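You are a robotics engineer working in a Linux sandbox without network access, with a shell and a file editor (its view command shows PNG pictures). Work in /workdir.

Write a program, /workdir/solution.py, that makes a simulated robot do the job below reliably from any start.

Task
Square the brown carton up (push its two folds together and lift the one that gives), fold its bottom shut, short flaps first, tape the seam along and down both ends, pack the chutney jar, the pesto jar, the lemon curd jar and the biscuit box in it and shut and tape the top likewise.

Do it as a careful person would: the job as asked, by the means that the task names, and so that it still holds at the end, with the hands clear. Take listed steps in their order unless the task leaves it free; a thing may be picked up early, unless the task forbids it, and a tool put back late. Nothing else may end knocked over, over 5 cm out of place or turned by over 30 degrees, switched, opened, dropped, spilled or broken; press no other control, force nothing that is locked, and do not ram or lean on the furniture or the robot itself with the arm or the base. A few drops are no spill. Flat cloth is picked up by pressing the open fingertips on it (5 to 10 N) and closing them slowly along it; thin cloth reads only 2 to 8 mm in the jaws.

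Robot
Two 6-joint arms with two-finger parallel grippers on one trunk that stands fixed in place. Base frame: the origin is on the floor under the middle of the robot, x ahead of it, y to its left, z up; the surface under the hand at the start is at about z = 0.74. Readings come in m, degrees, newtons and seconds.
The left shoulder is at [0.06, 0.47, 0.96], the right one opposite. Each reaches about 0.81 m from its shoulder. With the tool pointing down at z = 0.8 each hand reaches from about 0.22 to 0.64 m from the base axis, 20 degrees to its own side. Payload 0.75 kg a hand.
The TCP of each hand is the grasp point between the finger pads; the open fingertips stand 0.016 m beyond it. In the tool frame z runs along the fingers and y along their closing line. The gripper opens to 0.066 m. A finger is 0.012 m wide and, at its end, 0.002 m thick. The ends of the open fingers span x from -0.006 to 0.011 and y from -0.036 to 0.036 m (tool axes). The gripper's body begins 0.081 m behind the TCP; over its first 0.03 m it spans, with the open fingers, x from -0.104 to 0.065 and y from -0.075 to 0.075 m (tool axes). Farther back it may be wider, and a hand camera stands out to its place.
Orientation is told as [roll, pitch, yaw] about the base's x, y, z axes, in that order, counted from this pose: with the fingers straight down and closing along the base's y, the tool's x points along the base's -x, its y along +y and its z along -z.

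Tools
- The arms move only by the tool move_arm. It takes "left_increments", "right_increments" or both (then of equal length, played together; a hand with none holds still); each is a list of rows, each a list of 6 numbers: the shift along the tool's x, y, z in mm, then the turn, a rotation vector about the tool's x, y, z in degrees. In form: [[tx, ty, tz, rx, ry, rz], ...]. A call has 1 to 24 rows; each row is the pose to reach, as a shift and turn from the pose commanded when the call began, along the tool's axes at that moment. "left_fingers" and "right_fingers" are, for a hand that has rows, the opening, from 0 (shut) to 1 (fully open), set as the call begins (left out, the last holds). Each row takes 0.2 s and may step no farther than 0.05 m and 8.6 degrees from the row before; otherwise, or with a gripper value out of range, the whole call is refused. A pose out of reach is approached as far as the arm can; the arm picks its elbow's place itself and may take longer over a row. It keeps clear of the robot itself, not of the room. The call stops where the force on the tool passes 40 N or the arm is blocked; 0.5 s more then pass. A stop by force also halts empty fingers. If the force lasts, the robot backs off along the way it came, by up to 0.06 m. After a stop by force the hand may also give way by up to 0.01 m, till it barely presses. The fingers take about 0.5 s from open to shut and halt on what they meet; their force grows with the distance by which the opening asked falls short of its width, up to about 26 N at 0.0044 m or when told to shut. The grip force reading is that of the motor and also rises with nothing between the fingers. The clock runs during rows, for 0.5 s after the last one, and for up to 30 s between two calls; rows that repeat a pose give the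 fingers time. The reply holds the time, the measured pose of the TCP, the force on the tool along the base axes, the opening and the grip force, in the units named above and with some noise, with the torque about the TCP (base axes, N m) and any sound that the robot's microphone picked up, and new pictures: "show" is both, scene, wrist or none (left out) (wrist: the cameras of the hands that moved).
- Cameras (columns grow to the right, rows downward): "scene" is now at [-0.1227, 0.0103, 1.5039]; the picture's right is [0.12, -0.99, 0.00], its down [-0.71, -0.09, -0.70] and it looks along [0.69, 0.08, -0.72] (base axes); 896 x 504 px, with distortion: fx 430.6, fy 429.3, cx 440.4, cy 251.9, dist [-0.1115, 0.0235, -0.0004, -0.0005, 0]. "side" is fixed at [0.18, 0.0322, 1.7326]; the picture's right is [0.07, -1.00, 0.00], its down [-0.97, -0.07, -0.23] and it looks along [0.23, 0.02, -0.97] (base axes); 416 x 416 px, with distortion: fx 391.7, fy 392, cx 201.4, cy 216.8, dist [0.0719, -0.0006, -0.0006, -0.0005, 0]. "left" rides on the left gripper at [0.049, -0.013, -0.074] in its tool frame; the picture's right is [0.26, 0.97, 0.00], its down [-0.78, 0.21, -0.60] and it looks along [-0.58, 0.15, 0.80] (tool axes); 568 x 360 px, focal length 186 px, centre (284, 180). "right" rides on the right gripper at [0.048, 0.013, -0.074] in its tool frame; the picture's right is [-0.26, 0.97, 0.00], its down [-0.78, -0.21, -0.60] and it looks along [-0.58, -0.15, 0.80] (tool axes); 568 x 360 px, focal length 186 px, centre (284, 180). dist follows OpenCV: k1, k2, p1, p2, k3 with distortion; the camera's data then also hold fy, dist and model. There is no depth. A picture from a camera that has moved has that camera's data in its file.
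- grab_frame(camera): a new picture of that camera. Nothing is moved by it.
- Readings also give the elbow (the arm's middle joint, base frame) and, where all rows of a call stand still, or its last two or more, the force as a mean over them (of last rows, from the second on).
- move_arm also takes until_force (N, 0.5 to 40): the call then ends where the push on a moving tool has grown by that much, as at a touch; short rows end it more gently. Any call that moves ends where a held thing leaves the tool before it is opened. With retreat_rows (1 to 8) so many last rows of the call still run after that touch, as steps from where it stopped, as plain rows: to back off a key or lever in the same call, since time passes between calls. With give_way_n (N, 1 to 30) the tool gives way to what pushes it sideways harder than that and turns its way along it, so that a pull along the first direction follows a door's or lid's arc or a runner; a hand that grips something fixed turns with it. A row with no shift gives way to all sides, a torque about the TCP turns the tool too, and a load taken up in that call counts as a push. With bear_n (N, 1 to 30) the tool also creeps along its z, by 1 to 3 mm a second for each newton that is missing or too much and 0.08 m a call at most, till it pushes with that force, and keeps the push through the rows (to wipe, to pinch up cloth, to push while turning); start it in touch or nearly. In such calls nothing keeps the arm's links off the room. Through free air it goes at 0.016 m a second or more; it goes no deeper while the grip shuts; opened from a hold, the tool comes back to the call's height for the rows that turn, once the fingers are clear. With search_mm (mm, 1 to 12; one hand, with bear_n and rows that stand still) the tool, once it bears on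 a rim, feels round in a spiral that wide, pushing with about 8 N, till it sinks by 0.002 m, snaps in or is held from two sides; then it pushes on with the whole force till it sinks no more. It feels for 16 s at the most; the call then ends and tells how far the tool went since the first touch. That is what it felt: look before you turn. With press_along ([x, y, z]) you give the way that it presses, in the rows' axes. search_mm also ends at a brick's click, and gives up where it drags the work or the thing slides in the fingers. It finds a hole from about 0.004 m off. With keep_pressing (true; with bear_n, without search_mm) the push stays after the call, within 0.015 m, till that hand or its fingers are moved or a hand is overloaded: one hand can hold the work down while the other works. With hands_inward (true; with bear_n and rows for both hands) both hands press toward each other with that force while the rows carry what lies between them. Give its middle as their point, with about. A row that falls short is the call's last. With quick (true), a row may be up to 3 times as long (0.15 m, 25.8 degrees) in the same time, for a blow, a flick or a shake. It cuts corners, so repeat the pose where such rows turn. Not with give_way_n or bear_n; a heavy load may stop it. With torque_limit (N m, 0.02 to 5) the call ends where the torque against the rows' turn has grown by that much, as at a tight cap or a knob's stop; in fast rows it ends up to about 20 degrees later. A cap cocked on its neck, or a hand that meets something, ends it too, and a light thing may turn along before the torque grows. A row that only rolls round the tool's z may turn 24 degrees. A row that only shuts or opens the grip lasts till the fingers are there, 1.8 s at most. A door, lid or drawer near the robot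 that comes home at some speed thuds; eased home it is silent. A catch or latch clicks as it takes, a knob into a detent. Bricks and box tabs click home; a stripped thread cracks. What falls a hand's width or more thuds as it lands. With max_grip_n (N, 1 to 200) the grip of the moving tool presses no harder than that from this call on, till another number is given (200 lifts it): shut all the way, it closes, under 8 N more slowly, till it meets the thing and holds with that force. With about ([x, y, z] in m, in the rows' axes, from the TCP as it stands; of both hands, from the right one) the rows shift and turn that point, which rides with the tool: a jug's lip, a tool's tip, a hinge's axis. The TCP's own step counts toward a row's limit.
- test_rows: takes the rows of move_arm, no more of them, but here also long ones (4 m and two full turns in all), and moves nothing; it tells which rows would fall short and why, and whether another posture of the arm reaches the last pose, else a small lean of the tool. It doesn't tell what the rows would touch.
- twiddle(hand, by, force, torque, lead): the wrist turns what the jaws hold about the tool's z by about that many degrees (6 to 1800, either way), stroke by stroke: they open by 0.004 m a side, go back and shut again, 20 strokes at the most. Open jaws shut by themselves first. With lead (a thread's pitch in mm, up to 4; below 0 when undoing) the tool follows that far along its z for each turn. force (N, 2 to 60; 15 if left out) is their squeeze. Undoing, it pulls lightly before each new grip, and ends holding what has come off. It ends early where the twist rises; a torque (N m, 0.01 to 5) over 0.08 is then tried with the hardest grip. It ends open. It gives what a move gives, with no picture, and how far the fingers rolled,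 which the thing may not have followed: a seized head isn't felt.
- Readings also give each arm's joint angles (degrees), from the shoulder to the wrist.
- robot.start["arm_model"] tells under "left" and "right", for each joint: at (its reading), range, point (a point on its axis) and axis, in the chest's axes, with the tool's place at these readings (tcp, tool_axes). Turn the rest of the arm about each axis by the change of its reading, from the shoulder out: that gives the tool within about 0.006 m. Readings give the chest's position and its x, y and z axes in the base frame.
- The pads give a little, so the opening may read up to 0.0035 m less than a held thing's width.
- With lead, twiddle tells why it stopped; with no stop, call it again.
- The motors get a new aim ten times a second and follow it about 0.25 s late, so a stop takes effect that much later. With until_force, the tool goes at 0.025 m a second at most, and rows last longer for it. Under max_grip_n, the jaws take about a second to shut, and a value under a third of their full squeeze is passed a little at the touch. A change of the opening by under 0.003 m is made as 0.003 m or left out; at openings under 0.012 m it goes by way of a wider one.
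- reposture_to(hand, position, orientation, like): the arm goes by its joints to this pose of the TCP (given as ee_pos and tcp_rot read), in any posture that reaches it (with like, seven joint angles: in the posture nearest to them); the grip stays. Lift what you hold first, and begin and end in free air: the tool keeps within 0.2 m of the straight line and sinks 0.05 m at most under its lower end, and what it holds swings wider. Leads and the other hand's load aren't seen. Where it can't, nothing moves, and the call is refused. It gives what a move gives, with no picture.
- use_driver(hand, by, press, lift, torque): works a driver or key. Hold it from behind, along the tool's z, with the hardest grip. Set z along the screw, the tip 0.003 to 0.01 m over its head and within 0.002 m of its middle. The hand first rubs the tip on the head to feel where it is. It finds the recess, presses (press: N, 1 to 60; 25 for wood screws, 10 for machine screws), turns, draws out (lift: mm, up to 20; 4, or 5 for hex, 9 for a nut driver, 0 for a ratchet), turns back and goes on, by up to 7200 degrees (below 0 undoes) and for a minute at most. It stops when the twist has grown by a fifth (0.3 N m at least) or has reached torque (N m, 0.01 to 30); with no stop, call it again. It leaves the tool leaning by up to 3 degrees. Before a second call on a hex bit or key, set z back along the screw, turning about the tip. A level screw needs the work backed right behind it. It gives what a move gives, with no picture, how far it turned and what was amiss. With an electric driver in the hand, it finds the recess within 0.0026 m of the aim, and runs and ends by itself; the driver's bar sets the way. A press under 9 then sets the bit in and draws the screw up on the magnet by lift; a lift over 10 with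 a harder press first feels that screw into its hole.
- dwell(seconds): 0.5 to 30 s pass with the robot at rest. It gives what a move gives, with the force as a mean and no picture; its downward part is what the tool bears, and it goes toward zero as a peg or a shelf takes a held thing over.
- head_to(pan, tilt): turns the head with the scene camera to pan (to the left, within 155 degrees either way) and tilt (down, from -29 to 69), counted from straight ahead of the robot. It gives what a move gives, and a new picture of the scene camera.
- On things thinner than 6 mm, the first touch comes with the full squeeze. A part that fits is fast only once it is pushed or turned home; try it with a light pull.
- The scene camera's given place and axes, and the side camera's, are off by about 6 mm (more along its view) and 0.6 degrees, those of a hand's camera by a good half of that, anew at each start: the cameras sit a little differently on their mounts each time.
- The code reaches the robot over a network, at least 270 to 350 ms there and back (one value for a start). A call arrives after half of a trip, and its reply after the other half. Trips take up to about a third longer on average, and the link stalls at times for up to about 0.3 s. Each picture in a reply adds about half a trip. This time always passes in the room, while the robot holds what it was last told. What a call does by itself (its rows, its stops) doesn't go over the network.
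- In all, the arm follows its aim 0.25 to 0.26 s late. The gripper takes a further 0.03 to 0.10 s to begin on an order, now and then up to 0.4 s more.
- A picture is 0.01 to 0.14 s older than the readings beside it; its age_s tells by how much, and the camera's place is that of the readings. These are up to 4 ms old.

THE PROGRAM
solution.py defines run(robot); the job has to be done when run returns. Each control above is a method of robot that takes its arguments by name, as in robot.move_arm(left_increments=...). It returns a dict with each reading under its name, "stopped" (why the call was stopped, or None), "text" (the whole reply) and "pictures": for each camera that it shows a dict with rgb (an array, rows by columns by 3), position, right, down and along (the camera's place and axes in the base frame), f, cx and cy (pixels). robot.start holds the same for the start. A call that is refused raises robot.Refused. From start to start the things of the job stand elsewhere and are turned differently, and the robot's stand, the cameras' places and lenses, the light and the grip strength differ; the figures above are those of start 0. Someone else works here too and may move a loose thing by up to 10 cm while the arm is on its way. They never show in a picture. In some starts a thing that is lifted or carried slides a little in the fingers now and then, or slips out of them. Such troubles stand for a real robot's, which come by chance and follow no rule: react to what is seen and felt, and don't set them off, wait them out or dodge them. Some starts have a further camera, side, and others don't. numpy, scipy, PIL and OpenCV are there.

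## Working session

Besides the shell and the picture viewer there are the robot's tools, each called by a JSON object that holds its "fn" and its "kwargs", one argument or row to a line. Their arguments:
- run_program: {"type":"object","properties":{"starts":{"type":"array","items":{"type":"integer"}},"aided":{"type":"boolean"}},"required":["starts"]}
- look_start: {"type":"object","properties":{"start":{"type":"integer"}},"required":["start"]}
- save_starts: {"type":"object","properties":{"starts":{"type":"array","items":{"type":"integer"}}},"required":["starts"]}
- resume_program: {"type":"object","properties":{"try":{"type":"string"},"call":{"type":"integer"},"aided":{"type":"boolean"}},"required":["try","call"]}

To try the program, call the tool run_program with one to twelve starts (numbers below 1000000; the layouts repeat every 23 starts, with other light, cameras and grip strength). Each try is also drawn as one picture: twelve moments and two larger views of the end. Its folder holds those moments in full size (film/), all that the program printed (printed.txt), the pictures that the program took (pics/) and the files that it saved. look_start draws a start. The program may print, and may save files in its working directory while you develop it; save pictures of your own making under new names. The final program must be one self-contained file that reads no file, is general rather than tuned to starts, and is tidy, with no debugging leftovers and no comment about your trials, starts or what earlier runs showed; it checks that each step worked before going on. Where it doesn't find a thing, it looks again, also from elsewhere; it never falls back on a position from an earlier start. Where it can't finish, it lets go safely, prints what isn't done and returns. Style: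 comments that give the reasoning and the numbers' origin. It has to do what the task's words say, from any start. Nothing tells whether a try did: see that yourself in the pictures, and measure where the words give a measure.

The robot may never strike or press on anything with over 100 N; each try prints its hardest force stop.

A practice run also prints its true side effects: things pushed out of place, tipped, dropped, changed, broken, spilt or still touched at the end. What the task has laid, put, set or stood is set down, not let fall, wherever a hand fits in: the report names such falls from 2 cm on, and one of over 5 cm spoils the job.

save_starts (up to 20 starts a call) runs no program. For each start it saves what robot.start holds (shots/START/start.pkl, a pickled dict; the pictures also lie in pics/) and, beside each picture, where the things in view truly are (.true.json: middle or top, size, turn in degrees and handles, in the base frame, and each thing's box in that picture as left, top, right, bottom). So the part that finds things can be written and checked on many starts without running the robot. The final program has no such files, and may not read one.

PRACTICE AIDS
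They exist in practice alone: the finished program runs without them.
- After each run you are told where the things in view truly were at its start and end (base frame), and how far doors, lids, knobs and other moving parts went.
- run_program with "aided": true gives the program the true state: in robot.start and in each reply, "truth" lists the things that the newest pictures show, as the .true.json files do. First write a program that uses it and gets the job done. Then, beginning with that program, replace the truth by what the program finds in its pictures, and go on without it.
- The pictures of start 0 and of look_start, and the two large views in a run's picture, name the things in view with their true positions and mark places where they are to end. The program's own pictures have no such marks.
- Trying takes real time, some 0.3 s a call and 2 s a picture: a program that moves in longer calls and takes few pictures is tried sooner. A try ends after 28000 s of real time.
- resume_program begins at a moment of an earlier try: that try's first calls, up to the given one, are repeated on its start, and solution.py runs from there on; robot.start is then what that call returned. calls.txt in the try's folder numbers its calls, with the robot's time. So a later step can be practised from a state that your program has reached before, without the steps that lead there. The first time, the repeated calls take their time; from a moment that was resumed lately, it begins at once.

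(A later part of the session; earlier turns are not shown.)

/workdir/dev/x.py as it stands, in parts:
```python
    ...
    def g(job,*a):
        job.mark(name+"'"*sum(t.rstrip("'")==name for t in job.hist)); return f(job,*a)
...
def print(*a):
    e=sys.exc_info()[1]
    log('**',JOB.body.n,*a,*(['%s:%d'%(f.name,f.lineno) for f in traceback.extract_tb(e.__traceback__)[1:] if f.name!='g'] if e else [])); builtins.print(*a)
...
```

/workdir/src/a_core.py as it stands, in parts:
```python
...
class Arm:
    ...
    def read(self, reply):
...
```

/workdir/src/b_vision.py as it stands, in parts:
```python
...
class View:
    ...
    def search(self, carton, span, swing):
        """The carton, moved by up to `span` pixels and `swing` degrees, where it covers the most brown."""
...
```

{"fn": "run_program", "kwargs": {
  "starts": [274,277,242,251,230,267],
  "aided": true
}}

```text
start 274: the program ran to its end; ended at 1616 s after 942 calls; force stops 0; side effects: none; picture: runs/142_start274/film.png
truly, at the start (base frame, m): brown carton middle [0.404, -0.083, 0.742], turned -57.0 degrees; chutney jar middle [0.587, 0.192, 0.778], turned 78.0 degrees; brown carton inside top [0.366, -0.107, 0.818], turned -57.0 degrees; pesto jar middle [0.507, 0.197, 0.778], turned 87.0 degrees; lemon curd jar middle [0.427, 0.203, 0.778], turned 96.0 degrees; biscuit box middle [0.347, 0.208, 0.774], turned 86.0 degrees; brown carton left bottom flap middle [0.319, -0.108, 0.748], turned to 0.0 degrees (shut 90.0, open 0.0); brown carton left wall middle [0.39, -0.062, 0.748], turned to 2.0 degrees (shut 90.0, open 0.0); brown carton front bottom flap middle [0.329, -0.131, 0.742], turned to 0.0 degrees (shut 90.0, open 0.0); brown carton left top flap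 middle [0.462, -0.017, 0.748], turned to 0.0 degrees (shut 90.0, open 0.0); brown carton front top flap middle [0.479, -0.036, 0.742], turned to 0.0 degrees (shut 90.0, open 0.0); brown carton back bottom flap middle [0.41, -0.258, 0.751], turned to 0.0 degrees (shut 90.0, open 0.0); brown carton back wall middle [0.485, -0.21, 0.751], turned to 178.0 degrees (shut 90.0, open 0.0); brown carton back top flap middle [0.559, -0.162, 0.751], turned to 0.0 degrees (shut 90.0, open 0.0); pantry tray middle [0.459, 0.201, 0.746], turned 86.0 degrees; red tape gun middle [0.519, -0.428, 0.769], turned 25.0 degrees
truly, at the end (base frame, m): chutney jar middle [0.271, -0.121, 0.782], turned -30.0 degrees; brown carton inside top [0.336, -0.118, 0.748], turned -33.0 degrees; pesto jar middle [0.335, -0.159, 0.781], turned -18.0 degrees; lemon curd jar middle [0.399, -0.136, 0.782], turned 54.0 degrees; biscuit box middle [0.343, -0.082, 0.776], turned 60.0 degrees; brown carton back top flap middle [0.32, -0.154, 0.843], turned to 90.2 degrees (shut 90.0, open 0.0); brown carton right top flap middle [0.391, -0.155, 0.839], turned to 90.0 degrees (shut 90.0, open 0.0); brown carton back wall middle [0.3, -0.186, 0.792], turned to 92.6 degrees (shut 90.0, open 0.0); brown carton left top flap middle [0.286, -0.084, 0.839], turned to 90.0 degrees (shut 90.0, open 0.0); brown carton front top flap middle [0.356, -0.085, 0.843], turned to 90.3 degrees (shut 90.0, open 0.0); brown carton left wall middle [0.253, -0.065, 0.792], turned to 87.4 degrees (shut 90.0, open 0.0); brown carton back bottom flap middle [0.32, -0.154, 0.742], turned to 90.0 degrees (shut 90.0, open 0.0); brown carton left bottom flap middle [0.286, -0.084, 0.745], turned to 89.7 degrees (shut 90.0, open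 0.0); pantry tray middle [0.459, 0.201, 0.746], turned 86.0 degrees; brown carton front bottom flap middle [0.356, -0.085, 0.742], turned to 90.0 degrees (shut 90.0, open 0.0); red tape gun middle [0.523, -0.431, 0.769], turned 24.0 degrees
truly, parts that move: brown carton left bottom flap turns from 90 (shut) to 0 (open) degrees: 0 at the start, -1.6 to 98.4 on the way, 89.7 at the end; brown carton left wall turns from 90 (shut) to 0 (open) degrees: 2 at the start, 2 to 135 on the way, 87.4 at the end; brown carton front bottom flap turns from 90 (shut) to 0 (open) degrees: 0 at the start, -53.9 to 90.3 on the way, 90 at the end; brown carton left top flap turns from 90 (shut) to 0 (open) degrees: 0 at the start, -30.6 to 104.4 on the way, 90 at the end; brown carton front top flap turns from 90 (shut) to 0 (open) degrees: 0 at the start, -53.1 to 90.3 on the way, 90.3 at the end; brown carton back bottom flap turns from 90 (shut) to 0 (open) degrees: 0 at the start, -13.3 to 90.3 on the way, 90 at the end; brown carton back wall turns from 90 (shut) to 0 (open) degrees: 178 at the start, 45 to 178 on the way, 92.6 at the end; brown carton back top flap turns from 90 (shut) to 0 (open) degrees: 0 at the start, -53.4 to 90.3 on the way, 90.2 at the end
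While shutting and taping the top: the tape does not cover the seam and both ends.
ALL DONE

start 277: the program ran to its end; ended at 1707 s after 960 calls; force stops 0; side effects: none; picture: runs/142_start277/film.png
truly, at the start (base frame, m): brown carton middle [0.42, -0.156, 0.742], turned -81.0 degrees; chutney jar middle [0.479, 0.147, 0.778], turned -77.0 degrees; brown carton inside top [0.376, -0.163, 0.818], turned -81.0 degrees; pesto jar middle [0.554, 0.175, 0.778], turned -68.0 degrees; lemon curd jar middle [0.629, 0.203, 0.778], turned -59.0 degrees; biscuit box middle [0.704, 0.231, 0.774], turned -69.0 degrees; brown carton left bottom flap middle [0.332, -0.145, 0.748], turned to 0.0 degrees (shut 90.0, open 0.0); brown carton front bottom flap middle [0.333, -0.171, 0.742], turned to 0.0 degrees (shut 90.0, open 0.0); brown carton left wall middle [0.416, -0.131, 0.748], turned to 2.0 degrees (shut 90.0, open 0.0); brown carton left top flap middle [0.5, -0.117, 0.748], turned to 0.0 degrees (shut 90.0, open 0.0); brown carton front top flap middle [0.508, -0.142, 0.742], turned to 0.0 degrees (shut 90.0, open 0.0); brown carton back bottom flap middle [0.357, -0.319, 0.751], turned to 0.0 degrees (shut 90.0, open 0.0); brown carton back wall middle [0.445, -0.304, 0.751], turned to 178.0 degrees (shut 90.0, open 0.0); brown carton back top flap middle [0.533, -0.289, 0.751], turned to 0.0 degrees (shut 90.0, open 0.0)
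truly, at the end (base frame, m): chutney jar middle [0.399, -0.139, 0.782], turned -120.0 degrees; brown carton inside top [0.336, -0.117, 0.748], turned -32.0 degrees; pesto jar middle [0.331, -0.162, 0.78], turned -174.0 degrees; lemon curd jar middle [0.271, -0.121, 0.782], turned -169.0 degrees; biscuit box middle [0.343, -0.082, 0.776], turned -120.0 degrees; brown carton back top flap middle [0.321, -0.153, 0.843], turned to 90.2 degrees (shut 90.0, open 0.0); brown carton right top flap middle [0.392, -0.154, 0.839], turned to 90.0 degrees (shut 90.0, open 0.0); brown carton back wall middle [0.301, -0.185, 0.792], turned to 92.5 degrees (shut 90.0, open 0.0); brown carton left top flap middle [0.286, -0.083, 0.839], turned to 90.0 degrees (shut 90.0, open 0.0); brown carton front top flap middle [0.357, -0.084, 0.843], turned to 90.3 degrees (shut 90.0, open 0.0); brown carton right wall middle [0.425, -0.173, 0.792], turned to 87.5 degrees (shut 90.0, open 0.0); brown carton left wall middle [0.253, -0.064, 0.792], turned to 87.5 degrees (shut 90.0, open 0.0); brown carton back bottom flap middle [0.321, -0.153, 0.742], turned to 90.0 degrees (shut 90.0, open 0.0); brown carton left bottom flap middle [0.286, -0.083, 0.745], turned to 89.7 degrees (shut 90.0, open 0.0); brown carton front bottom flap middle [0.357, -0.084, 0.742], turned to 90.0 degrees (shut 90.0, open 0.0); yellow napkin middle [0.471, 0.499, 0.742], its own corners [[0.65, 0.323, 0.74], [0.651, 0.676, 0.74], [0.29, 0.673, 0.74], [0.29, 0.324, 0.74]], 100% lying open
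truly, parts that move: brown carton left bottom flap turns from 90 (shut) to 0 (open) degrees: 0 at the start, -1.7 to 95.6 on the way, 89.7 at the end; brown carton front bottom flap turns from 90 (shut) to 0 (open) degrees: 0 at the start, -54.2 to 90.3 on the way, 90 at the end; brown carton left wall turns from 90 (shut) to 0 (open) degrees: 2 at the start, 2 to 135 on the way, 87.5 at the end; brown carton left top flap turns from 90 (shut) to 0 (open) degrees: 0 at the start, -31 to 107.5 on the way, 90 at the end; brown carton front top flap turns from 90 (shut) to 0 (open) degrees: 0 at the start, -52.9 to 90.3 on the way, 90.3 at the end; brown carton back bottom flap turns from 90 (shut) to 0 (open) degrees: 0 at the start, -14.1 to 90.3 on the way, 90 at the end; brown carton back wall turns from 90 (shut) to 0 (open) degrees: 178 at the start, 45 to 178 on the way, 92.5 at the end; brown carton back top flap turns from 90 (shut) to 0 (open) degrees: 0 at the start, -53.7 to 90.3 on the way, 90.2 at the end
While shutting and taping the top: the tape does not cover the seam and both ends.
ALL DONE

start 242: the program ran to its end; ended at 1620 s after 951 calls; force stops 0; side effects: none; picture: runs/142_start242/film.png
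truly, at the start (base frame, m): brown carton middle [0.467, -0.067, 0.742], turned -79.0 degrees; chutney jar middle [0.617, 0.203, 0.778], turned 83.0 degrees; brown carton inside top [0.423, -0.075, 0.818], turned -79.0 degrees; pesto jar middle [0.537, 0.201, 0.778], turned 92.0 degrees; lemon curd jar middle [0.457, 0.2, 0.778], turned 101.0 degrees; biscuit box middle [0.377, 0.198, 0.774], turned 91.0 degrees; brown carton left bottom flap middle [0.379, -0.059, 0.748], turned to 0.0 degrees (shut 90.0, open 0.0); brown carton front bottom flap middle [0.38, -0.084, 0.742], turned to 0.0 degrees (shut 90.0, open 0.0); pantry tray middle [0.489, 0.2, 0.746], turned 91.0 degrees; brown carton left wall middle [0.462, -0.042, 0.748], turned to 2.0 degrees (shut 90.0, open 0.0); brown carton back bottom flap middle [0.409, -0.231, 0.751], turned to 0.0 degrees (shut 90.0, open 0.0); brown carton back wall middle [0.496, -0.214, 0.751], turned to 178.0 degrees (shut 90.0, open 0.0); brown carton left top flap middle [0.545, -0.025, 0.748], turned to 0.0 degrees (shut 90.0, open 0.0); brown carton front top flap middle [0.554, -0.049, 0.742], turned to 0.0 degrees (shut 90.0, open 0.0); brown carton back top flap middle [0.583, -0.196, 0.751], turned to 0.0 degrees (shut 90.0, open 0.0)
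truly, at the end (base frame, m): chutney jar middle [0.271, -0.116, 0.782], turned -28.0 degrees; brown carton inside top [0.333, -0.116, 0.748], turned -32.0 degrees; pesto jar middle [0.334, -0.154, 0.781], turned -18.0 degrees; lemon curd jar middle [0.397, -0.135, 0.782], turned 56.0 degrees; biscuit box middle [0.336, -0.076, 0.777], turned 60.0 degrees; brown carton back top flap middle [0.318, -0.152, 0.843], turned to 90.2 degrees (shut 90.0, open 0.0); brown carton right top flap middle [0.389, -0.154, 0.839], turned to 90.0 degrees (shut 90.0, open 0.0); brown carton back wall middle [0.297, -0.185, 0.792], turned to 92.6 degrees (shut 90.0, open 0.0); brown carton left top flap middle [0.283, -0.083, 0.839], turned to 90.0 degrees (shut 90.0, open 0.0); brown carton front top flap middle [0.353, -0.084, 0.843], turned to 90.3 degrees (shut 90.0, open 0.0); brown carton right wall middle [0.422, -0.173, 0.792], turned to 87.4 degrees (shut 90.0, open 0.0); brown carton left wall middle [0.249, -0.064, 0.792], turned to 87.4 degrees (shut 90.0, open 0.0); brown carton back bottom flap middle [0.318, -0.152, 0.742], turned to 90.0 degrees (shut 90.0, open 0.0); brown carton left bottom flap middle [0.283, -0.083, 0.745], turned to 89.7 degrees (shut 90.0, open 0.0); brown carton front bottom flap middle [0.353, -0.084, 0.742], turned to 90.0 degrees (shut 90.0, open 0.0); pantry tray middle [0.489, 0.2, 0.746], turned 91.0 degrees
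truly, parts that move: brown carton left bottom flap turns from 90 (shut) to 0 (open) degrees: 0 at the start, -1 to 96.4 on the way, 89.7 at the end; brown carton front bottom flap turns from 90 (shut) to 0 (open) degrees: 0 at the start, -53.9 to 90.3 on the way, 90 at the end; brown carton left wall turns from 90 (shut) to 0 (open) degrees: 2 at the start, 2 to 135 on the way, 87.4 at the end; brown carton back bottom flap turns from 90 (shut) to 0 (open) degrees: 0 at the start, -15.6 to 90.3 on the way, 90 at the end; brown carton back wall turns from 90 (shut) to 0 (open) degrees: 178 at the start, 45 to 178 on the way, 92.6 at the end; brown carton left top flap turns from 90 (shut) to 0 (open) degrees: 0 at the start, -30.2 to 106.3 on the way, 90 at the end; brown carton front top flap turns from 90 (shut) to 0 (open) degrees: 0 at the start, -47.6 to 90.3 on the way, 90.3 at the end; brown carton back top flap turns from 90 (shut) to 0 (open) degrees: 0 at the start, -49.4 to 90.3 on the way, 90.2 at the end
While shutting and taping the top: the tape does not cover the seam and both ends.
ALL DONE

start 251: the program ran to its end; ended at 1590 s after 942 calls; force stops 0; side effects: none; picture: runs/142_start251/film.png
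truly, at the start (base frame, m): brown carton middle [0.404, -0.084, 0.742], turned -58.0 degrees; chutney jar middle [0.587, 0.192, 0.778], turned 78.0 degrees; brown carton inside top [0.366, -0.108, 0.818], turned -58.0 degrees; pesto jar middle [0.507, 0.197, 0.778], turned 87.0 degrees; lemon curd jar middle [0.427, 0.202, 0.778], turned 96.0 degrees; biscuit box middle [0.347, 0.208, 0.774], turned 86.0 degrees; brown carton left bottom flap middle [0.319, -0.108, 0.748], turned to 0.0 degrees (shut 90.0, open 0.0); brown carton front bottom flap middle [0.329, -0.131, 0.742], turned to 0.0 degrees (shut 90.0, open 0.0); brown carton left wall middle [0.39, -0.062, 0.748], turned to 2.0 degrees (shut 90.0, open 0.0); pantry tray middle [0.459, 0.2, 0.746], turned 86.0 degrees; brown carton left top flap middle [0.462, -0.017, 0.748], turned to 0.0 degrees (shut 90.0, open 0.0); brown carton back bottom flap middle [0.41, -0.258, 0.751], turned to 0.0 degrees (shut 90.0, open 0.0); brown carton front top flap middle [0.479, -0.036, 0.742], turned to 0.0 degrees (shut 90.0, open 0.0); brown carton back wall middle [0.484, -0.21, 0.751], turned to 178.0 degrees (shut 90.0, open 0.0); brown carton back top flap middle [0.559, -0.162, 0.751], turned to 0.0 degrees (shut 90.0, open 0.0)
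truly, at the end (base frame, m): chutney jar middle [0.272, -0.119, 0.782], turned -27.0 degrees; brown carton inside top [0.335, -0.116, 0.748], turned -32.0 degrees; pesto jar middle [0.334, -0.159, 0.781], turned -18.0 degrees; lemon curd jar middle [0.398, -0.137, 0.782], turned 54.0 degrees; biscuit box middle [0.34, -0.075, 0.777], turned 60.0 degrees; brown carton back top flap middle [0.319, -0.152, 0.843], turned to 90.2 degrees (shut 90.0, open 0.0); brown carton right top flap middle [0.39, -0.153, 0.839], turned to 90.0 degrees (shut 90.0, open 0.0); brown carton back wall middle [0.299, -0.184, 0.792], turned to 92.5 degrees (shut 90.0, open 0.0); brown carton left top flap middle [0.284, -0.083, 0.839], turned to 90.0 degrees (shut 90.0, open 0.0); brown carton front top flap middle [0.355, -0.083, 0.843], turned to 90.3 degrees (shut 90.0, open 0.0); brown carton left wall middle [0.251, -0.064, 0.792], turned to 87.5 degrees (shut 90.0, open 0.0); brown carton back bottom flap middle [0.319, -0.152, 0.742], turned to 90.0 degrees (shut 90.0, open 0.0); brown carton left bottom flap middle [0.284, -0.083, 0.745], turned to 89.7 degrees (shut 90.0, open 0.0); pantry tray middle [0.459, 0.2, 0.746], turned 86.0 degrees; brown carton front bottom flap middle [0.355, -0.083, 0.742], turned to 90.0 degrees (shut 90.0, open 0.0); red tape gun middle [0.529, -0.427, 0.769], turned 23.0 degrees
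truly, parts that move: brown carton left bottom flap turns from 90 (shut) to 0 (open) degrees: 0 at the start, -1.4 to 98.7 on the way, 89.7 at the end; brown carton front bottom flap turns from 90 (shut) to 0 (open) degrees: 0 at the start, -56.2 to 90.3 on the way, 90 at the end; brown carton left wall turns from 90 (shut) to 0 (open) degrees: 2 at the start, 2 to 135 on the way, 87.5 at the end; brown carton left top flap turns from 90 (shut) to 0 (open) degrees: 0 at the start, -30.4 to 104.6 on the way, 90 at the end; brown carton back bottom flap turns from 90 (shut) to 0 (open) degrees: 0 at the start, -13.2 to 90.3 on the way, 90 at the end; brown carton front top flap turns from 90 (shut) to 0 (open) degrees: 0 at the start, -48.8 to 90.3 on the way, 90.3 at the end; brown carton back wall turns from 90 (shut) to 0 (open) degrees: 178 at the start, 45 to 178 on the way, 92.5 at the end; brown carton back top flap turns from 90 (shut) to 0 (open) degrees: 0 at the start, -50.5 to 90.3 on the way, 90.2 at the end
While shutting and taping the top: the tape does not cover the seam and both ends.
ALL DONE

start 230: the program ran to its end; ended at 1521 s after 881 calls; force stops 0; side effects: none; picture: runs/142_start230/film.png
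truly, at the start (base frame, m): brown carton middle [0.358, 0.006, 0.742], turned -72.0 degrees; chutney jar middle [0.684, 0.192, 0.778], turned 73.0 degrees; brown carton inside top [0.316, -0.008, 0.818], turned -72.0 degrees; pesto jar middle [0.605, 0.204, 0.778], turned 82.0 degrees; lemon curd jar middle [0.526, 0.217, 0.778], turned 91.0 degrees; biscuit box middle [0.447, 0.229, 0.774], turned 81.0 degrees; brown carton left wall middle [0.351, 0.03, 0.748], turned to 2.0 degrees (shut 90.0, open 0.0); brown carton back wall middle [0.404, -0.137, 0.751], turned to 178.0 degrees (shut 90.0, open 0.0); brown carton left bottom flap middle [0.27, 0.004, 0.748], turned to 0.0 degrees (shut 90.0, open 0.0); brown carton front bottom flap middle [0.274, -0.021, 0.742], turned to 0.0 degrees (shut 90.0, open 0.0); brown carton back bottom flap middle [0.319, -0.164, 0.751], turned to 0.0 degrees (shut 90.0, open 0.0); brown carton left top flap middle [0.432, 0.055, 0.748], turned to 0.0 degrees (shut 90.0, open 0.0); brown carton front top flap middle [0.443, 0.033, 0.742], turned to 0.0 degrees (shut 90.0, open 0.0); brown carton back top flap middle [0.488, -0.11, 0.751], turned to 0.0 degrees (shut 90.0, open 0.0); pantry tray middle [0.558, 0.212, 0.746], turned 81.0 degrees; yellow napkin middle [0.421, 0.549, 0.742], its own corners [[0.6, 0.373, 0.74], [0.601, 0.726, 0.74], [0.24, 0.723, 0.74], [0.24, 0.374, 0.74]], 100% lying open
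truly, at the end (base frame, m): brown carton middle [0.371, -0.056, 0.792], turned -33.0 degrees; chutney jar middle [0.266, -0.123, 0.782], turned -33.0 degrees; brown carton inside top [0.329, -0.12, 0.748], turned -33.0 degrees; pesto jar middle [0.329, -0.162, 0.781], turned -28.0 degrees; lemon curd jar middle [0.393, -0.143, 0.782], turned 34.0 degrees; biscuit box middle [0.337, -0.081, 0.776], turned 58.0 degrees; brown carton back top flap middle [0.313, -0.156, 0.843], turned to 90.2 degrees (shut 90.0, open 0.0); brown carton right top flap middle [0.384, -0.158, 0.839], turned to 90.0 degrees (shut 90.0, open 0.0); brown carton back wall middle [0.292, -0.188, 0.792], turned to 92.5 degrees (shut 90.0, open 0.0); brown carton left top flap middle [0.279, -0.086, 0.839], turned to 90.0 degrees (shut 90.0, open 0.0); brown carton front top flap middle [0.35, -0.088, 0.843], turned to 90.3 degrees (shut 90.0, open 0.0); brown carton right wall middle [0.417, -0.178, 0.792], turned to 87.5 degrees (shut 90.0, open 0.0); brown carton left wall middle [0.246, -0.066, 0.792], turned to 87.5 degrees (shut 90.0, open 0.0); brown carton back bottom flap middle [0.313, -0.156, 0.742], turned to 90.0 degrees (shut 90.0, open 0.0); brown carton left bottom flap middle [0.279, -0.086, 0.745], turned to 89.7 degrees (shut 90.0, open 0.0); brown carton front bottom flap middle [0.35, -0.088, 0.742], turned to 90.0 degrees (shut 90.0, open 0.0)
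truly, parts that move: brown carton left wall turns from 90 (shut) to 0 (open) degrees: 2 at the start, 2 to 135 on the way, 87.5 at the end; brown carton back wall turns from 90 (shut) to 0 (open) degrees: 178 at the start, 45 to 178 on the way, 92.5 at the end; brown carton left bottom flap turns from 90 (shut) to 0 (open) degrees: 0 at the start, -1.8 to 99.8 on the way, 89.7 at the end; brown carton front bottom flap turns from 90 (shut) to 0 (open) degrees: 0 at the start, -54.9 to 90.3 on the way, 90 at the end; brown carton back bottom flap turns from 90 (shut) to 0 (open) degrees: 0 at the start, -13.8 to 90.3 on the way, 90 at the end; brown carton left top flap turns from 90 (shut) to 0 (open) degrees: 0 at the start, -31 to 107.1 on the way, 90 at the end; brown carton front top flap turns from 90 (shut) to 0 (open) degrees: 0 at the start, -52.7 to 90.3 on the way, 90.3 at the end; brown carton back top flap turns from 90 (shut) to 0 (open) degrees: 0 at the start, -54.7 to 90.4 on the way, 90.2 at the end
While shutting and taping the top: the tape gun does not sit in the hand as it should.
ALL DONE

start 267: the program ran to its end; ended at 1448 s after 853 calls; force stops 0; side effects: none; picture: runs/142_start267/film.png
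truly, at the start (base frame, m): brown carton middle [0.448, -0.103, 0.742], turned -62.0 degrees; chutney jar middle [0.353, 0.166, 0.778], turned -107.0 degrees; brown carton inside top [0.409, -0.124, 0.818], turned -62.0 degrees; pesto jar middle [0.432, 0.153, 0.778], turned -98.0 degrees; lemon curd jar middle [0.511, 0.14, 0.778], turned -89.0 degrees; biscuit box middle [0.59, 0.127, 0.774], turned -99.0 degrees; brown carton left bottom flap middle [0.362, -0.121, 0.748], turned to 0.0 degrees (shut 90.0, open 0.0); pantry tray middle [0.479, 0.145, 0.746], turned -99.0 degrees; brown carton front bottom flap middle [0.37, -0.145, 0.742], turned to 0.0 degrees (shut 90.0, open 0.0); brown carton left wall middle [0.436, -0.081, 0.748], turned to 2.0 degrees (shut 90.0, open 0.0); brown carton back bottom flap middle [0.441, -0.277, 0.751], turned to 0.0 degrees (shut 90.0, open 0.0); brown carton left top flap middle [0.511, -0.041, 0.748], turned to 0.0 degrees (shut 90.0, open 0.0); brown carton front top flap middle [0.527, -0.061, 0.742], turned to 0.0 degrees (shut 90.0, open 0.0); brown carton back wall middle [0.519, -0.235, 0.751], turned to 178.0 degrees (shut 90.0, open 0.0)
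truly, at the end (base frame, m): chutney jar middle [0.392, -0.139, 0.782], turned -143.0 degrees; brown carton inside top [0.331, -0.117, 0.748], turned -32.0 degrees; pesto jar middle [0.328, -0.157, 0.78], turned 164.0 degrees; lemon curd jar middle [0.265, -0.119, 0.782], turned 171.0 degrees; biscuit box middle [0.337, -0.081, 0.776], turned -121.0 degrees; brown carton back top flap middle [0.316, -0.153, 0.843], turned to 90.2 degrees (shut 90.0, open 0.0); brown carton right top flap middle [0.387, -0.154, 0.839], turned to 90.0 degrees (shut 90.0, open 0.0); brown carton back wall middle [0.296, -0.185, 0.792], turned to 92.5 degrees (shut 90.0, open 0.0); brown carton left top flap middle [0.281, -0.084, 0.839], turned to 90.0 degrees (shut 90.0, open 0.0); brown carton front top flap middle [0.352, -0.084, 0.843], turned to 90.3 degrees (shut 90.0, open 0.0); brown carton left wall middle [0.248, -0.065, 0.792], turned to 87.5 degrees (shut 90.0, open 0.0); brown carton back bottom flap middle [0.316, -0.153, 0.742], turned to 90.0 degrees (shut 90.0, open 0.0); brown carton left bottom flap middle [0.281, -0.084, 0.745], turned to 89.7 degrees (shut 90.0, open 0.0); brown carton front bottom flap middle [0.352, -0.084, 0.742], turned to 90.0 degrees (shut 90.0, open 0.0); pantry tray middle [0.479, 0.145, 0.746], turned -99.0 degrees; yellow napkin middle [0.471, 0.499, 0.742], its own corners [[0.65, 0.323, 0.74], [0.651, 0.676, 0.74], [0.29, 0.673, 0.74], [0.29, 0.324, 0.74]], 100% lying open
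truly, parts that move: brown carton left bottom flap turns from 90 (shut) to 0 (open) degrees: 0 at the start, -0.6 to 99 on the way, 89.7 at the end; brown carton front bottom flap turns from 90 (shut) to 0 (open) degrees: 0 at the start, -54.3 to 90.3 on the way, 90 at the end; brown carton left wall turns from 90 (shut) to 0 (open) degrees: 2 at the start, 2 to 135 on the way, 87.5 at the end; brown carton back bottom flap turns from 90 (shut) to 0 (open) degrees: 0 at the start, -14 to 90.3 on the way, 90 at the end; brown carton left top flap turns from 90 (shut) to 0 (open) degrees: 0 at the start, -31.4 to 105.1 on the way, 90 at the end; brown carton front top flap turns from 90 (shut) to 0 (open) degrees: 0 at the start, -49.5 to 90.3 on the way, 90.3 at the end; brown carton back wall turns from 90 (shut) to 0 (open) degrees: 178 at the start, 45 to 178 on the way, 92.5 at the end; brown carton back top flap turns from 90 (shut) to 0 (open) degrees: 0 at the start, -49.6 to 90.3 on the way, 90.2 at the end
ALL DONE
```

```bash
cd /workdir && ./TU 142
```

```text
230 #294 wall rrr over r | a-90 s-10 z13 R18 G14 F0 p84 r | a-7 s-3 z14 R16 G14 F5 p102 r u 90 90 90 90 | 38,13:rrr 50,12:r 76,13:r 136,-8:r 116,-26:r 116,-43:r 121,-53:S
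230 #773 wall rrr over r | a-88 s-6 z13 R18 G14 F10 p85  | a-6 s-2 z13 R17 G14 F5 p102 r u 90 90 90 90 | 38,13:rr 55,11:r 78,12:rr 134,-7:r 118,-24:r 117,-46:r 117,-55:Sr 123,-54:S
242 #291 wall r-rr over r | a-90 s-6 z13 R17 G13 F5 p84 r | a-7 s-9 z14 R16 G13 F6 p101 r u 90 90 90 90 | 36,13:rrr 54,12:r 77,12:r 134,-6:r 117,-28:r 117,-42:r 163,44:S
242 #689 wall -rrr over r | a-85 s0 z14 R10 G6 F5 p84  | a-4 s6 z14 R8 G6 F6 p102 r u 90 90 90 90 | 39,14:rrr 71,13:r 92,13:r 123,-50:S
242 #843 wall rr over r | a-85 s3 z14 R11 G7 F7 p84  | a-2 s4 z14 R9 G7 F5 p103 r u 90 90 90 90 | 38,13:rr 65,13:rr 89,13:rr 118,-23:r 119,-44:r 123,-52:S
251 #289 wall rrr over r | a-86 s-7 z13 R13 G9 F6 p84 r | a-8 s-6 z14 R12 G9 F5 p101 r u 90 90 90 90 | 37,13:rrr 62,12:r 86,12:rr 117,-25:r 117,-44:r 120,-54:S
251 #688 wall rrr over r | a-84 s-1 z14 R10 G7 F6 p84  | a-3 s5 z15 R10 G7 F6 p102 r u 90 90 90 90 | 38,13:rrr 69,13:r 92,12:r 123,-47:S
251 #834 wall rr over r | a-86 s4 z14 R10 G7 F10 p85  | a-3 s5 z15 R10 G7 F7 p102 r u 90 90 90 90 | 41,14:rrr 68,12:r 88,13:rr 118,-19:r 118,-23:r 120,-44:r 124,-48:S
267 #329 wall rrr over r | a-90 s-8 z13 R14 G9 F6 p83 r | a-8 s-7 z14 R13 G9 F7 p101 r u 90 90 90 90 | 38,13:rrr 59,12:r 84,12:rr 118,-23:r 118,-41:r 160,50:S
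267 #741 wall rrr over r | a-86 s-9 z14 R13 G9 F7 p84  | a-5 s-7 z14 R12 G9 F7 p101 r u 90 90 90 90 | 38,13:rrr 60,12:r 85,12:r 136,-2:r 118,-22:r 118,-46:r 123,-50:SrS
274 #293 wall rrr over r | a-85 s-9 z13 R12 G8 F1 p84 r | a-9 s-7 z13 R12 G8 F5 p101 rr u 90 90 90 90 | 39,13:rrr 63,13:r 86,12:rr 117,-20:r 116,-43:r 120,-54:S
274 #686 wall rrr over r | a-85 s1 z13 R11 G8 F7 p84  | a-3 s6 z14 R10 G8 F6 p102 r u 90 90 90 90 | 36,13:rr 65,13:rr 89,14:rr 119,-18:r 123,-54:S
274 #834 wall rr over r | a-87 s4 z13 R12 G8 F5 p84  | a-8 s5 z13 R11 G8 F7 p101 r u 90 90 90 90 | 36,13:rr 64,13:rr 88,13:r 139,-1:r 117,-16:r 118,-21:r 118,-41:r 124,-50:SrS
277 #302 wall rrr over r | a-84 s3 z13 R17 G12 F8 p84 r | a-3 s3 z14 R16 G12 F7 p101 rr u 90 90 90 90 | 40,13:rr 56,13:r 83,12:r 118,-23:r 163,48:S
277 #708 wall rrr over r | a-83 s0 z14 R14 G10 F10 p84  | a-4 s4 z14 R14 G10 F6 p101 r u 90 90 90 90 | 39,13:rrr 58,13:r 83,13:r 137,-4:r 118,-22:r 122,-52:S
277 #852 wall rr over r | a-87 s4 z14 R14 G10 F8 p84  | a-5 s8 z15 R14 G10 F7 p101 r u 90 90 90 90 | 36,13:rr 59,13:rr 83,13:r 137,-5:r 118,-20:r 118,-28:r 117,-44:r 121,-53:SrS
```

```bash
cd /workdir && cat TR L; for s in 274 277 242 251 230 267; do echo "#### $s"; grep -E "== (lay_tape|check_tape)|tape #|seat|\*\*" runs/142_start$s/log.txt | cut -c1-140; done
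```

```text
#!/bin/bash
# TR run from to : trace lines joined with their truth
awk -v a=$2 -v b=$3 '/^[0-9]/{on=($1>=a&&$1<=b); if(on) printf "\n%s",$0; next} on{sub(/^ +/," "); printf "%s",$0} END{print ""}' /workdir/runs/$1/trace.txt | sed -E "s/ q5 [-0-9]+//g; s/ g(0\.[0-9]|6[56]\.[0-9])//g; ${SED:-}" | cut -c1-${W:-230}
#!/bin/bash
# L [run-prefix] [grep pattern]
r=${1:-$(ls /workdir/runs | sort | tail -1 | cut -c1-3)}
for d in /workdir/runs/$r*/; do echo "---- $(basename $d)"; grep -E -- "${2:-.}" $d/log.txt | tail -${N:-200} | cut -c1-${W:-190}; done; date +%H:%M
#### 274
#290 gun i 61 60 60 tool(2 -2 -6) seat 51.3 -10.0 gap 21.6
== lay_tape call 291 t 502
#297 seat 53.7 dz -16 4 113 113 tool(-4 3 -16) seat 50.8 -10.4
#322 seat 51.2 dz 9 hi 84 84 84 tool(-1 4 0) seat 50.5 -11.4
== check_tape call 396 t 674
  tape #398 (61 52 44 27 15 17 24 20 15 15)
  tape #398 (48 45)
  tape #400 (23 22)
#683 gun i 60 59 58 tool(0 -1 -5) seat 50.5 -10.4 gap 21.6
== lay_tape' call 684 t 1183
#690 seat 53.7 dz -16 4 113 113 tool(-4 3 -11) seat 50.0 -10.6
#715 seat None dz None hi 84 85 84 tool(-2 3 3) seat 50.4 -11.5
== check_tape' call 793 t 1360
  tape #795 (65 57 49 35 24 15 13 15 21 31)
  tape #795 (66 3)
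** 798 While shutting and taping the top: the tape does not cover the seam and both ends. seal:2049
== check_tape'' call 805 t 1376
  tape #807 (65 58 50 37 23 16 14 15 20 28)
  tape #807 (66 3)
#831 gun i 59 58 58 tool(1 -2 -8) seat 51.0 -10.1 gap 21.6
== lay_tape'' call 832 t 1430
#838 seat 54.6 dz -20 3 113 113 tool(-3 5 -14) seat 50.8 -11.0
#859 seat None dz None hi 84 85 84 tool(-1 4 4) seat 50.7 -11.7
== check_tape''' call 935 t 1603
  tape #937 (65 61 47 37 26 16 14 15 22 30)
  tape #937 (64 60)
  tape #939 (29 23)
** 940 ALL DONE
#### 277
#299 gun  47 43 42 tool(2 -3 -20) seat 53.0 -10.4 gap 21.7
== lay_tape call 300 t 529
#306 seat 57.8 dz -31 3 113 113 tool(-0 0 -19) seat 53.2 -10.6
#331 seat 55.2 dz 9 hi 84 84 84 tool(2 0 10) seat 53.3 -11.7
== check_tape call 401 t 703
  tape #403 (59 52 42 33 28 26 31 39 46 54)
  tape #403 (59 54)
  tape #405 (27 25)
#705 gun i 45 43 42 tool(3 3 -10) seat 51.7 -10.5 gap 21.7
== lay_tape' call 706 t 1266
#712 seat 56.5 dz -26 4 113 113 tool(-0 1 -22) seat 52.5 -10.4
#737 seat None dz None phi 83 85 84 tool(1 4 4) seat 52.5 -12.1
== check_tape' call 811 t 1444
  tape #813 (68 57 48 42 40 40 44 50 57 61)
  tape #813 (64 5)
** 816 While shutting and taping the top: the tape does not cover the seam and both ends. seal:2049
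== check_tape'' call 823 t 1460
  tape #825 (67 57 48 42 41 41 44 51 55 61)
  tape #825 (66 5)
#849 gun i 45 43 42 tool(4 3 -13) seat 52.1 -10.6 gap 21.7
== lay_tape'' call 850 t 1516
#856 seat 56.8 dz -27 3 113 113 tool(-1 5 -23) seat 52.9 -10.9
#877 seat None dz None phi 83 84 84 tool(0 4 2) seat 52.8 -12.0
== check_tape''' call 953 t 1694
  tape #955 (66 56 49 43 40 40 45 51 56 61)
  tape #955 (62 61)
  tape #957 (28 24)
** 958 ALL DONE
#### 242
#288 gun i 44 42 42 tool(-0 3 -9) seat 51.1 -10.8 gap 21.8
== lay_tape call 289 t 500
#295 seat 54.0 dz -18 3 112 113 tool(-4 4 -18) seat 52.1 -10.8
#324 seat 47.3 dz 20 hi 84 85 84 tool(2 5 14) seat 47.0 -11.3
== check_tape call 396 t 673
  tape #398 (63 57 47 40 27 20 17 19 25 37)
  tape #398 (53 53)
  tape #400 (32 31)
#686 gun  44 42 42 tool(-4 1 -12) seat 51.7 -10.7 gap 21.8
== lay_tape' call 687 t 1187
#693 seat 55.2 dz -22 4 113 113 tool(-6 2 -16) seat 51.9 -10.8
#722 seat None dz None hi 84 85 84 tool(-3 4 3) seat 51.8 -11.6
== check_tape' call 802 t 1367
  tape #804 (65 56 48 38 32 26 23 30 38 9)
** 807 While shutting and taping the top: the tape does not cover the seam and both ends. seal:2049
== check_tape'' call 814 t 1383
  tape #816 (64 56 48 40 29 23 23 29 38 9)
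#840 gun  44 42 42 tool(-2 -0 -8) seat 50.7 -10.5 gap 21.8
== lay_tape'' call 841 t 1436
#847 seat 54.3 dz -19 4 113 113 tool(-4 2 -15) seat 51.6 -10.7
#868 seat None dz None hi 84 85 84 tool(-3 4 4) seat 51.2 -11.1
== check_tape''' call 944 t 1607
  tape #946 (63 58 50 39 30 26 24 29 35 46)
  tape #946 (58 58)
  tape #948 (32 26)
** 949 ALL DONE
#### 251
#286 gun i 61 60 60 tool(4 -2 -5) seat 50.9 -10.2 gap 21.7
== lay_tape call 287 t 489
#293 seat 54.9 dz -21 4 113 113 tool(-3 5 -19) seat 51.5 -10.6
#318 seat 52.8 dz 8 hi 84 85 84 tool(-1 5 3) seat 50.7 -11.8
== check_tape call 392 t 660
  tape #394 (58 51 39 27 16 15 14 13 17 26)
  tape #394 (60 58)
  tape #396 (25 22)
#685 gun  60 58 58 tool(1 -1 -10) seat 51.8 -10.4 gap 21.7
== lay_tape' call 686 t 1164
#692 seat 56.5 dz -26 4 113 113 tool(-6 3 -22) seat 52.3 -10.5
#717 seat None dz None hi 83 85 84 tool(-3 5 4) seat 52.1 -12.0
== check_tape' call 793 t 1338
  tape #795 (58 48 37 29 20 17 19 24 31 7)
** 798 While shutting and taping the top: the tape does not cover the seam and both ends. seal:2049
== check_tape'' call 805 t 1353
  tape #807 (60 49 39 27 22 17 18 24 33 7)
#831 gun i 59 58 57 tool(1 -1 -7) seat 51.2 -10.3 gap 21.7
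== lay_tape'' call 832 t 1406
#838 seat 55.2 dz -22 3 113 113 tool(-4 4 -18) seat 51.2 -10.9
#859 seat None dz None hi 84 84 84 tool(-3 3 3) seat 51.3 -11.7
== check_tape''' call 935 t 1577
  tape #937 (61 49 39 30 22 19 21 25 33 38)
  tape #937 (65 62)
  tape #939 (30 25)
** 940 ALL DONE
#### 230
#291 gun hi 42 43 43 tool(-0 -4 0) seat 48.2 -9.9 gap 21.8
== lay_tape call 292 t 496
#298 seat 52.1 dz -11  114 113 113 tool(2 0 -5) seat 49.7 -9.7
#323 seat 49.0 dz 11 phi 84 85 84 tool(4 4 5) seat 49.1 -11.0
== check_tape call 393 t 663
  tape #395 (56 47 38 27 20 15 14 17 20 27)
  tape #395 (44 43)
  tape #397 (21 20)
#689 gun  61 43 43 tool(-1 -8 -86) seat 68.8 -8.9 gap 21.8
== lay_tape' call 690 t 1189
#696 seat None dz None 6 113 113 tool(2 -0 -75) seat 66.6 -10.0
** 696 While shutting and taping the top: the tape gun does not sit in the hand as it should. seal:2047 lay_tape:1932
#770 gun hi 44 43 43 tool(0 -6 -9) seat 50.3 -9.5 gap 21.8
== lay_tape'' call 771 t 1338
#777 seat 51.8 dz -10 115 113 113 tool(2 -0 -3) seat 49.6 -9.5
#802 seat 48.7 dz 11 phi 84 85 84 tool(4 6 5) seat 49.1 -11.4
== check_tape' call 874 t 1508
  tape #876 (62 52 45 38 35 29 29 31 34 37)
  tape #876 (30 26)
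  tape #878 (24 21)
** 879 ALL DONE
#### 267
#326 gun hi 46 44 44 tool(2 4 -8) seat 50.8 -11.1 gap 21.7
== lay_tape call 327 t 551
#333 seat 53.1 dz -14 3 113 113 tool(-2 6 -12) seat 50.8 -11.4
#358 seat 50.6 dz 9 phi 84 84 84 tool(1 6 1) seat 50.3 -11.9
== check_tape call 432 t 720
  tape #434 (69 61 56 49 47 53 62 70 74 75)
  tape #434 (79 70)
  tape #436 (27 24)
#738 gun i 45 44 44 tool(-1 1 -8) seat 50.7 -10.4 gap 21.7
== lay_tape' call 739 t 1262
#745 seat 53.4 dz -15 3 113 113 tool(-2 2 -12) seat 50.6 -10.9
#770 seat 50.9 dz 9 hi 84 84 84 tool(-1 2 2) seat 50.5 -11.4
== check_tape' call 846 t 1435
  tape #848 (74 69 60 57 60 63 69 71 71 71)
  tape #848 (77 67)
  tape #850 (25 20)
** 851 ALL DONE
```

```bash
cd /workdir && cat > /tmp/near.py <<'P'
import sys,re
run=sys.argv[1]; a,b=int(sys.argv[2]),int(sys.argv[3])
d='/workdir/runs/%s/'%run
L=open(d+'trace.txt').read().split('\n')
heard={int(m[1]):m[2] for m in re.finditer(r'\[(\d+)\] heard: ([^\n]*)',open(d+'log.txt').read())}
for i,l in enumerate(L[:-1]):
    m=re.search(r'roller\((.*?)\) read\((.*?)\) goal\((.*?)\) phi (\S+) (\S+) (\S+).*seat (\S+) (\S+)',L[i+1])
    if m and l[:1].isdigit() and ' r(' in l:
        n=int(l.split()[0])
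        if a<=n<=b:
            r=l[l.index(' r('):]; F=re.search(r'F\((.*?)\)',r)[1]; g=re.search(r' g(\S+)',r)[1]
            print(n,'T',m[1],'| R',m[2],'| G',m[3],'| phi',m[4],m[6],'seat',m[7],'F',F,'g',g,heard.get(n,''),re.search(r'T (\(.*?\) yaw \S+)',L[i+1])[1])
P
python3 /tmp/near.py 142_start274 745 790; echo; python3 /tmp/near.py 142_start242 750 795; echo; python3 /tmp/near.py 142_start267 798 840
```

```text
746 T 36 3 13 | R 33 -4 12 | G 96 -1 8 | phi 80 47 seat 49.7 F -0 -4 10 g 21.6 rip, rip (338 -118 792) yaw 147
748 T 65 7 13 | R 67 -3 11 | G 96 -1 8 | phi 54 47 seat 48.4 F 1 -7 3 g 21.6 rip, rip (338 -118 792) yaw 147
750 T 89 9 14 | R 91 -2 11 | G 96 -1 8 | phi 44 47 seat 48.5 F 1 -7 3 g 21.6 rip, rip (338 -118 792) yaw 147
752 T 138 11 1 | R 135 1 3 | G 131 -1 10 | phi 34 33 seat 48.7 F 3 -8 -3 g 21.6  (338 -118 792) yaw 147
754 T 142 11 -9 | R 139 1 -7 | G 136 -1 0 | phi 16 16 seat 49.0 F 3 -12 -2 g 21.6  (338 -118 792) yaw 147
756 T 119 12 -18 | R 113 0 -10 | G 112 -1 -2 | phi 18 16 seat 48.7 F -9 15 -7 g 21.6 rip (338 -118 792) yaw 147
758 T 119 13 -22 | R 112 1 -14 | G 112 -1 -7 | phi 18 16 seat 48.4 F -5 0 -2 g 21.6  (338 -118 792) yaw 147
760 T 118 13 -26 | R 112 2 -19 | G 112 -1 -12 | phi 17 16 seat 48.7 F -3 -2 -2 g 21.6  (338 -118 792) yaw 147
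762 T 119 13 -32 | R 112 1 -24 | G 112 -1 -17 | phi 18 16 seat 48.7 F -5 0 -1 g 21.6  (338 -118 792) yaw 147
764 T 118 13 -34 | R 112 2 -27 | G 112 -1 -22 | phi 17 16 seat 48.7 F -4 -0 -2 g 21.6  (338 -118 792) yaw 147
766 T 118 14 -39 | R 112 1 -32 | G 112 -1 -27 | phi 17 16 seat 48.3 F -4 1 -2 g 21.6  (338 -118 792) yaw 147
768 T 118 13 -44 | R 112 1 -37 | G 112 -1 -32 | phi 17 16 seat 48.5 F -4 -5 2 g 21.6  (338 -118 792) yaw 147
770 T 118 12 -52 | R 112 1 -44 | G 114 -1 -40 | phi 22 21 seat 49.0 F -7 14 -7 g 21.6  (338 -118 792) yaw 147
772 T 123 10 -54 | R 111 4 -48 | G 116 -1 -40 | phi 57 55 seat 49.8 F -5 10 -7 g 22.0 snap (338 -118 792) yaw 147
774 T 125 8 -53 | R 111 3 -47 | G 116 -1 -40 | phi 59 55 seat 50.2 F -3 11 -6 g 22.0  (338 -118 792) yaw 147
776 T 162 5 50 | R 149 -1 55 | G 146 -1 60 | phi 64 60 seat 49.7 F 0 3 -8 g 22.0  (338 -118 792) yaw 147
778 T 160 207 102 | R 149 200 105 | G 146 199 110 | phi 64 60 seat 49.7 F -2 5 -2 g 22.0  (338 -118 792) yaw 147

755 T 39 8 14 | R 36 -2 9 | G 95 -1 8 | phi 81 47 seat 49.4 F 0 -1 6 g 21.9 rip, rip, rip (335 -117 792) yaw 147
757 T 71 11 13 | R 71 -2 8 | G 95 -1 8 | phi 56 47 seat 48.4 F 1 -6 1 g 21.8 rip (335 -117 792) yaw 147
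759 T 92 12 13 | R 94 1 8 | G 95 -1 8 | phi 46 47 seat 48.8 F 1 -8 0 g 21.8 rip (335 -117 792) yaw 147
761 T 140 19 3 | R 135 3 2 | G 130 -1 10 | phi 35 33 seat 47.3 F 2 -10 -4 g 21.8  (335 -117 792) yaw 147
763 T 144 18 -7 | R 137 2 -7 | G 135 -1 -0 | phi 17 16 seat 46.9 F 4 -12 -2 g 21.8  (335 -117 792) yaw 147
765 T 119 20 -16 | R 109 1 -10 | G 111 -1 -2 | phi 18 16 seat 46.5 F -7 14 -8 g 22.0  (335 -117 792) yaw 147
767 T 119 20 -18 | R 109 0 -12 | G 111 -1 -7 | phi 18 16 seat 46.4 F -3 -1 -2 g 22.0  (335 -117 792) yaw 147
769 T 118 19 -24 | R 109 0 -18 | G 111 -1 -12 | phi 18 16 seat 46.9 F -4 1 -1 g 22.0  (335 -117 792) yaw 147
771 T 118 19 -28 | R 109 0 -21 | G 111 -1 -17 | phi 18 16 seat 46.8 F -3 2 -1 g 22.1  (335 -117 792) yaw 147
773 T 117 18 -33 | R 109 0 -27 | G 111 -1 -22 | phi 18 16 seat 47.2 F -4 2 -1 g 22.1  (335 -117 792) yaw 147
775 T 117 17 -38 | R 108 0 -32 | G 111 -1 -27 | phi 18 16 seat 47.2 F -4 2 -2 g 22.1  (335 -117 792) yaw 147
777 T 117 19 -43 | R 108 0 -38 | G 111 -1 -32 | phi 18 16 seat 46.6 F -3 3 0 g 22.1  (335 -117 792) yaw 147
779 T 118 22 -52 | R 108 2 -46 | G 113 -1 -40 | phi 23 21 seat 46.3 F -5 13 -8 g 22.1  (335 -117 792) yaw 147
781 T 123 13 -50 | R 105 3 -46 | G 115 -1 -40 | phi 59 55 seat 49.5 F -3 10 -6 g 22.8 snap (335 -117 792) yaw 147
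783 T 124 13 -50 | R 106 3 -46 | G 115 -1 -40 | phi 61 55 seat 49.5 F -2 11 -7 g 22.8  (335 -117 792) yaw 147
785 T 164 4 55 | R 148 0 56 | G 145 -1 60 | phi 66 60 seat 51.6 F -0 3 -8 g 22.6  (335 -117 792) yaw 147
787 T 159 206 105 | R 145 202 107 | G 143 199 110 | phi 65 60 seat 51.5 F -2 6 -1 g 22.6  (335 -117 792) yaw 147

801 T 38 -7 13 | R 35 -2 13 | G 95 0 8 | phi 80 47 seat 50.1 F 0 -2 4 g 21.8 rip, rip, rip (334 -119 792) yaw 148
803 T 60 -7 12 | R 66 0 9 | G 95 0 8 | phi 53 47 seat 50.5 F 2 -7 3 g 22.0 rip (334 -119 792) yaw 148
805 T 85 -5 12 | R 90 2 8 | G 95 0 8 | phi 44 47 seat 50.6 F 2 -8 1 g 22.0 rip (334 -119 792) yaw 148
807 T 136 -2 -2 | R 134 3 1 | G 130 0 10 | phi 34 33 seat 50.3 F 2 -10 -3 g 21.7 rip (334 -119 792) yaw 148
809 T 138 -4 -14 | R 137 2 -9 | G 135 0 0 | phi 17 16 seat 50.8 F 3 -11 -2 g 21.7  (334 -119 792) yaw 148
811 T 118 -2 -22 | R 113 3 -12 | G 111 0 -2 | phi 19 16 seat 50.5 F -8 14 -8 g 22.0 rip (334 -119 792) yaw 148
813 T 117 -3 -26 | R 113 3 -15 | G 111 0 -7 | phi 19 16 seat 50.8 F -4 4 -1 g 22.0  (334 -119 792) yaw 148
815 T 117 -3 -30 | R 113 3 -20 | G 111 0 -12 | phi 19 16 seat 50.9 F -4 2 -1 g 22.0  (334 -119 792) yaw 148
817 T 117 -3 -35 | R 113 3 -25 | G 111 0 -17 | phi 19 16 seat 50.8 F -4 3 -1 g 22.0  (334 -119 792) yaw 148
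819 T 117 -3 -40 | R 113 3 -29 | G 111 0 -22 | phi 19 16 seat 50.8 F -5 2 -1 g 22.0  (334 -119 792) yaw 148
821 T 118 -2 -46 | R 113 2 -34 | G 111 0 -27 | phi 19 16 seat 50.5 F -5 4 -2 g 22.0 rip (334 -119 792) yaw 148
823 T 117 -3 -52 | R 112 4 -42 | G 113 0 -35 | phi 24 21 seat 51.1 F -6 13 -8 g 22.0  (334 -119 792) yaw 148
825 T 123 -2 -50 | R 109 4 -43 | G 115 0 -35 | phi 58 55 seat 50.6 F -4 12 -7 g 22.4 snap, rip, snap (334 -119 792) yaw 148
827 T 124 -4 -49 | R 109 4 -42 | G 115 0 -35 | phi 59 55 seat 51.0 F -3 12 -6 g 22.4  (334 -119 792) yaw 148
829 T 163 -6 50 | R 147 2 55 | G 145 0 60 | phi 65 60 seat 51.0 F -0 2 -8 g 22.5  (334 -119 792) yaw 148
831 T 165 193 102 | R 148 201 107 | G 145 200 110 | phi 65 60 seat 51.0 F -2 6 -2 g 22.4  (334 -119 792) yaw 148
```

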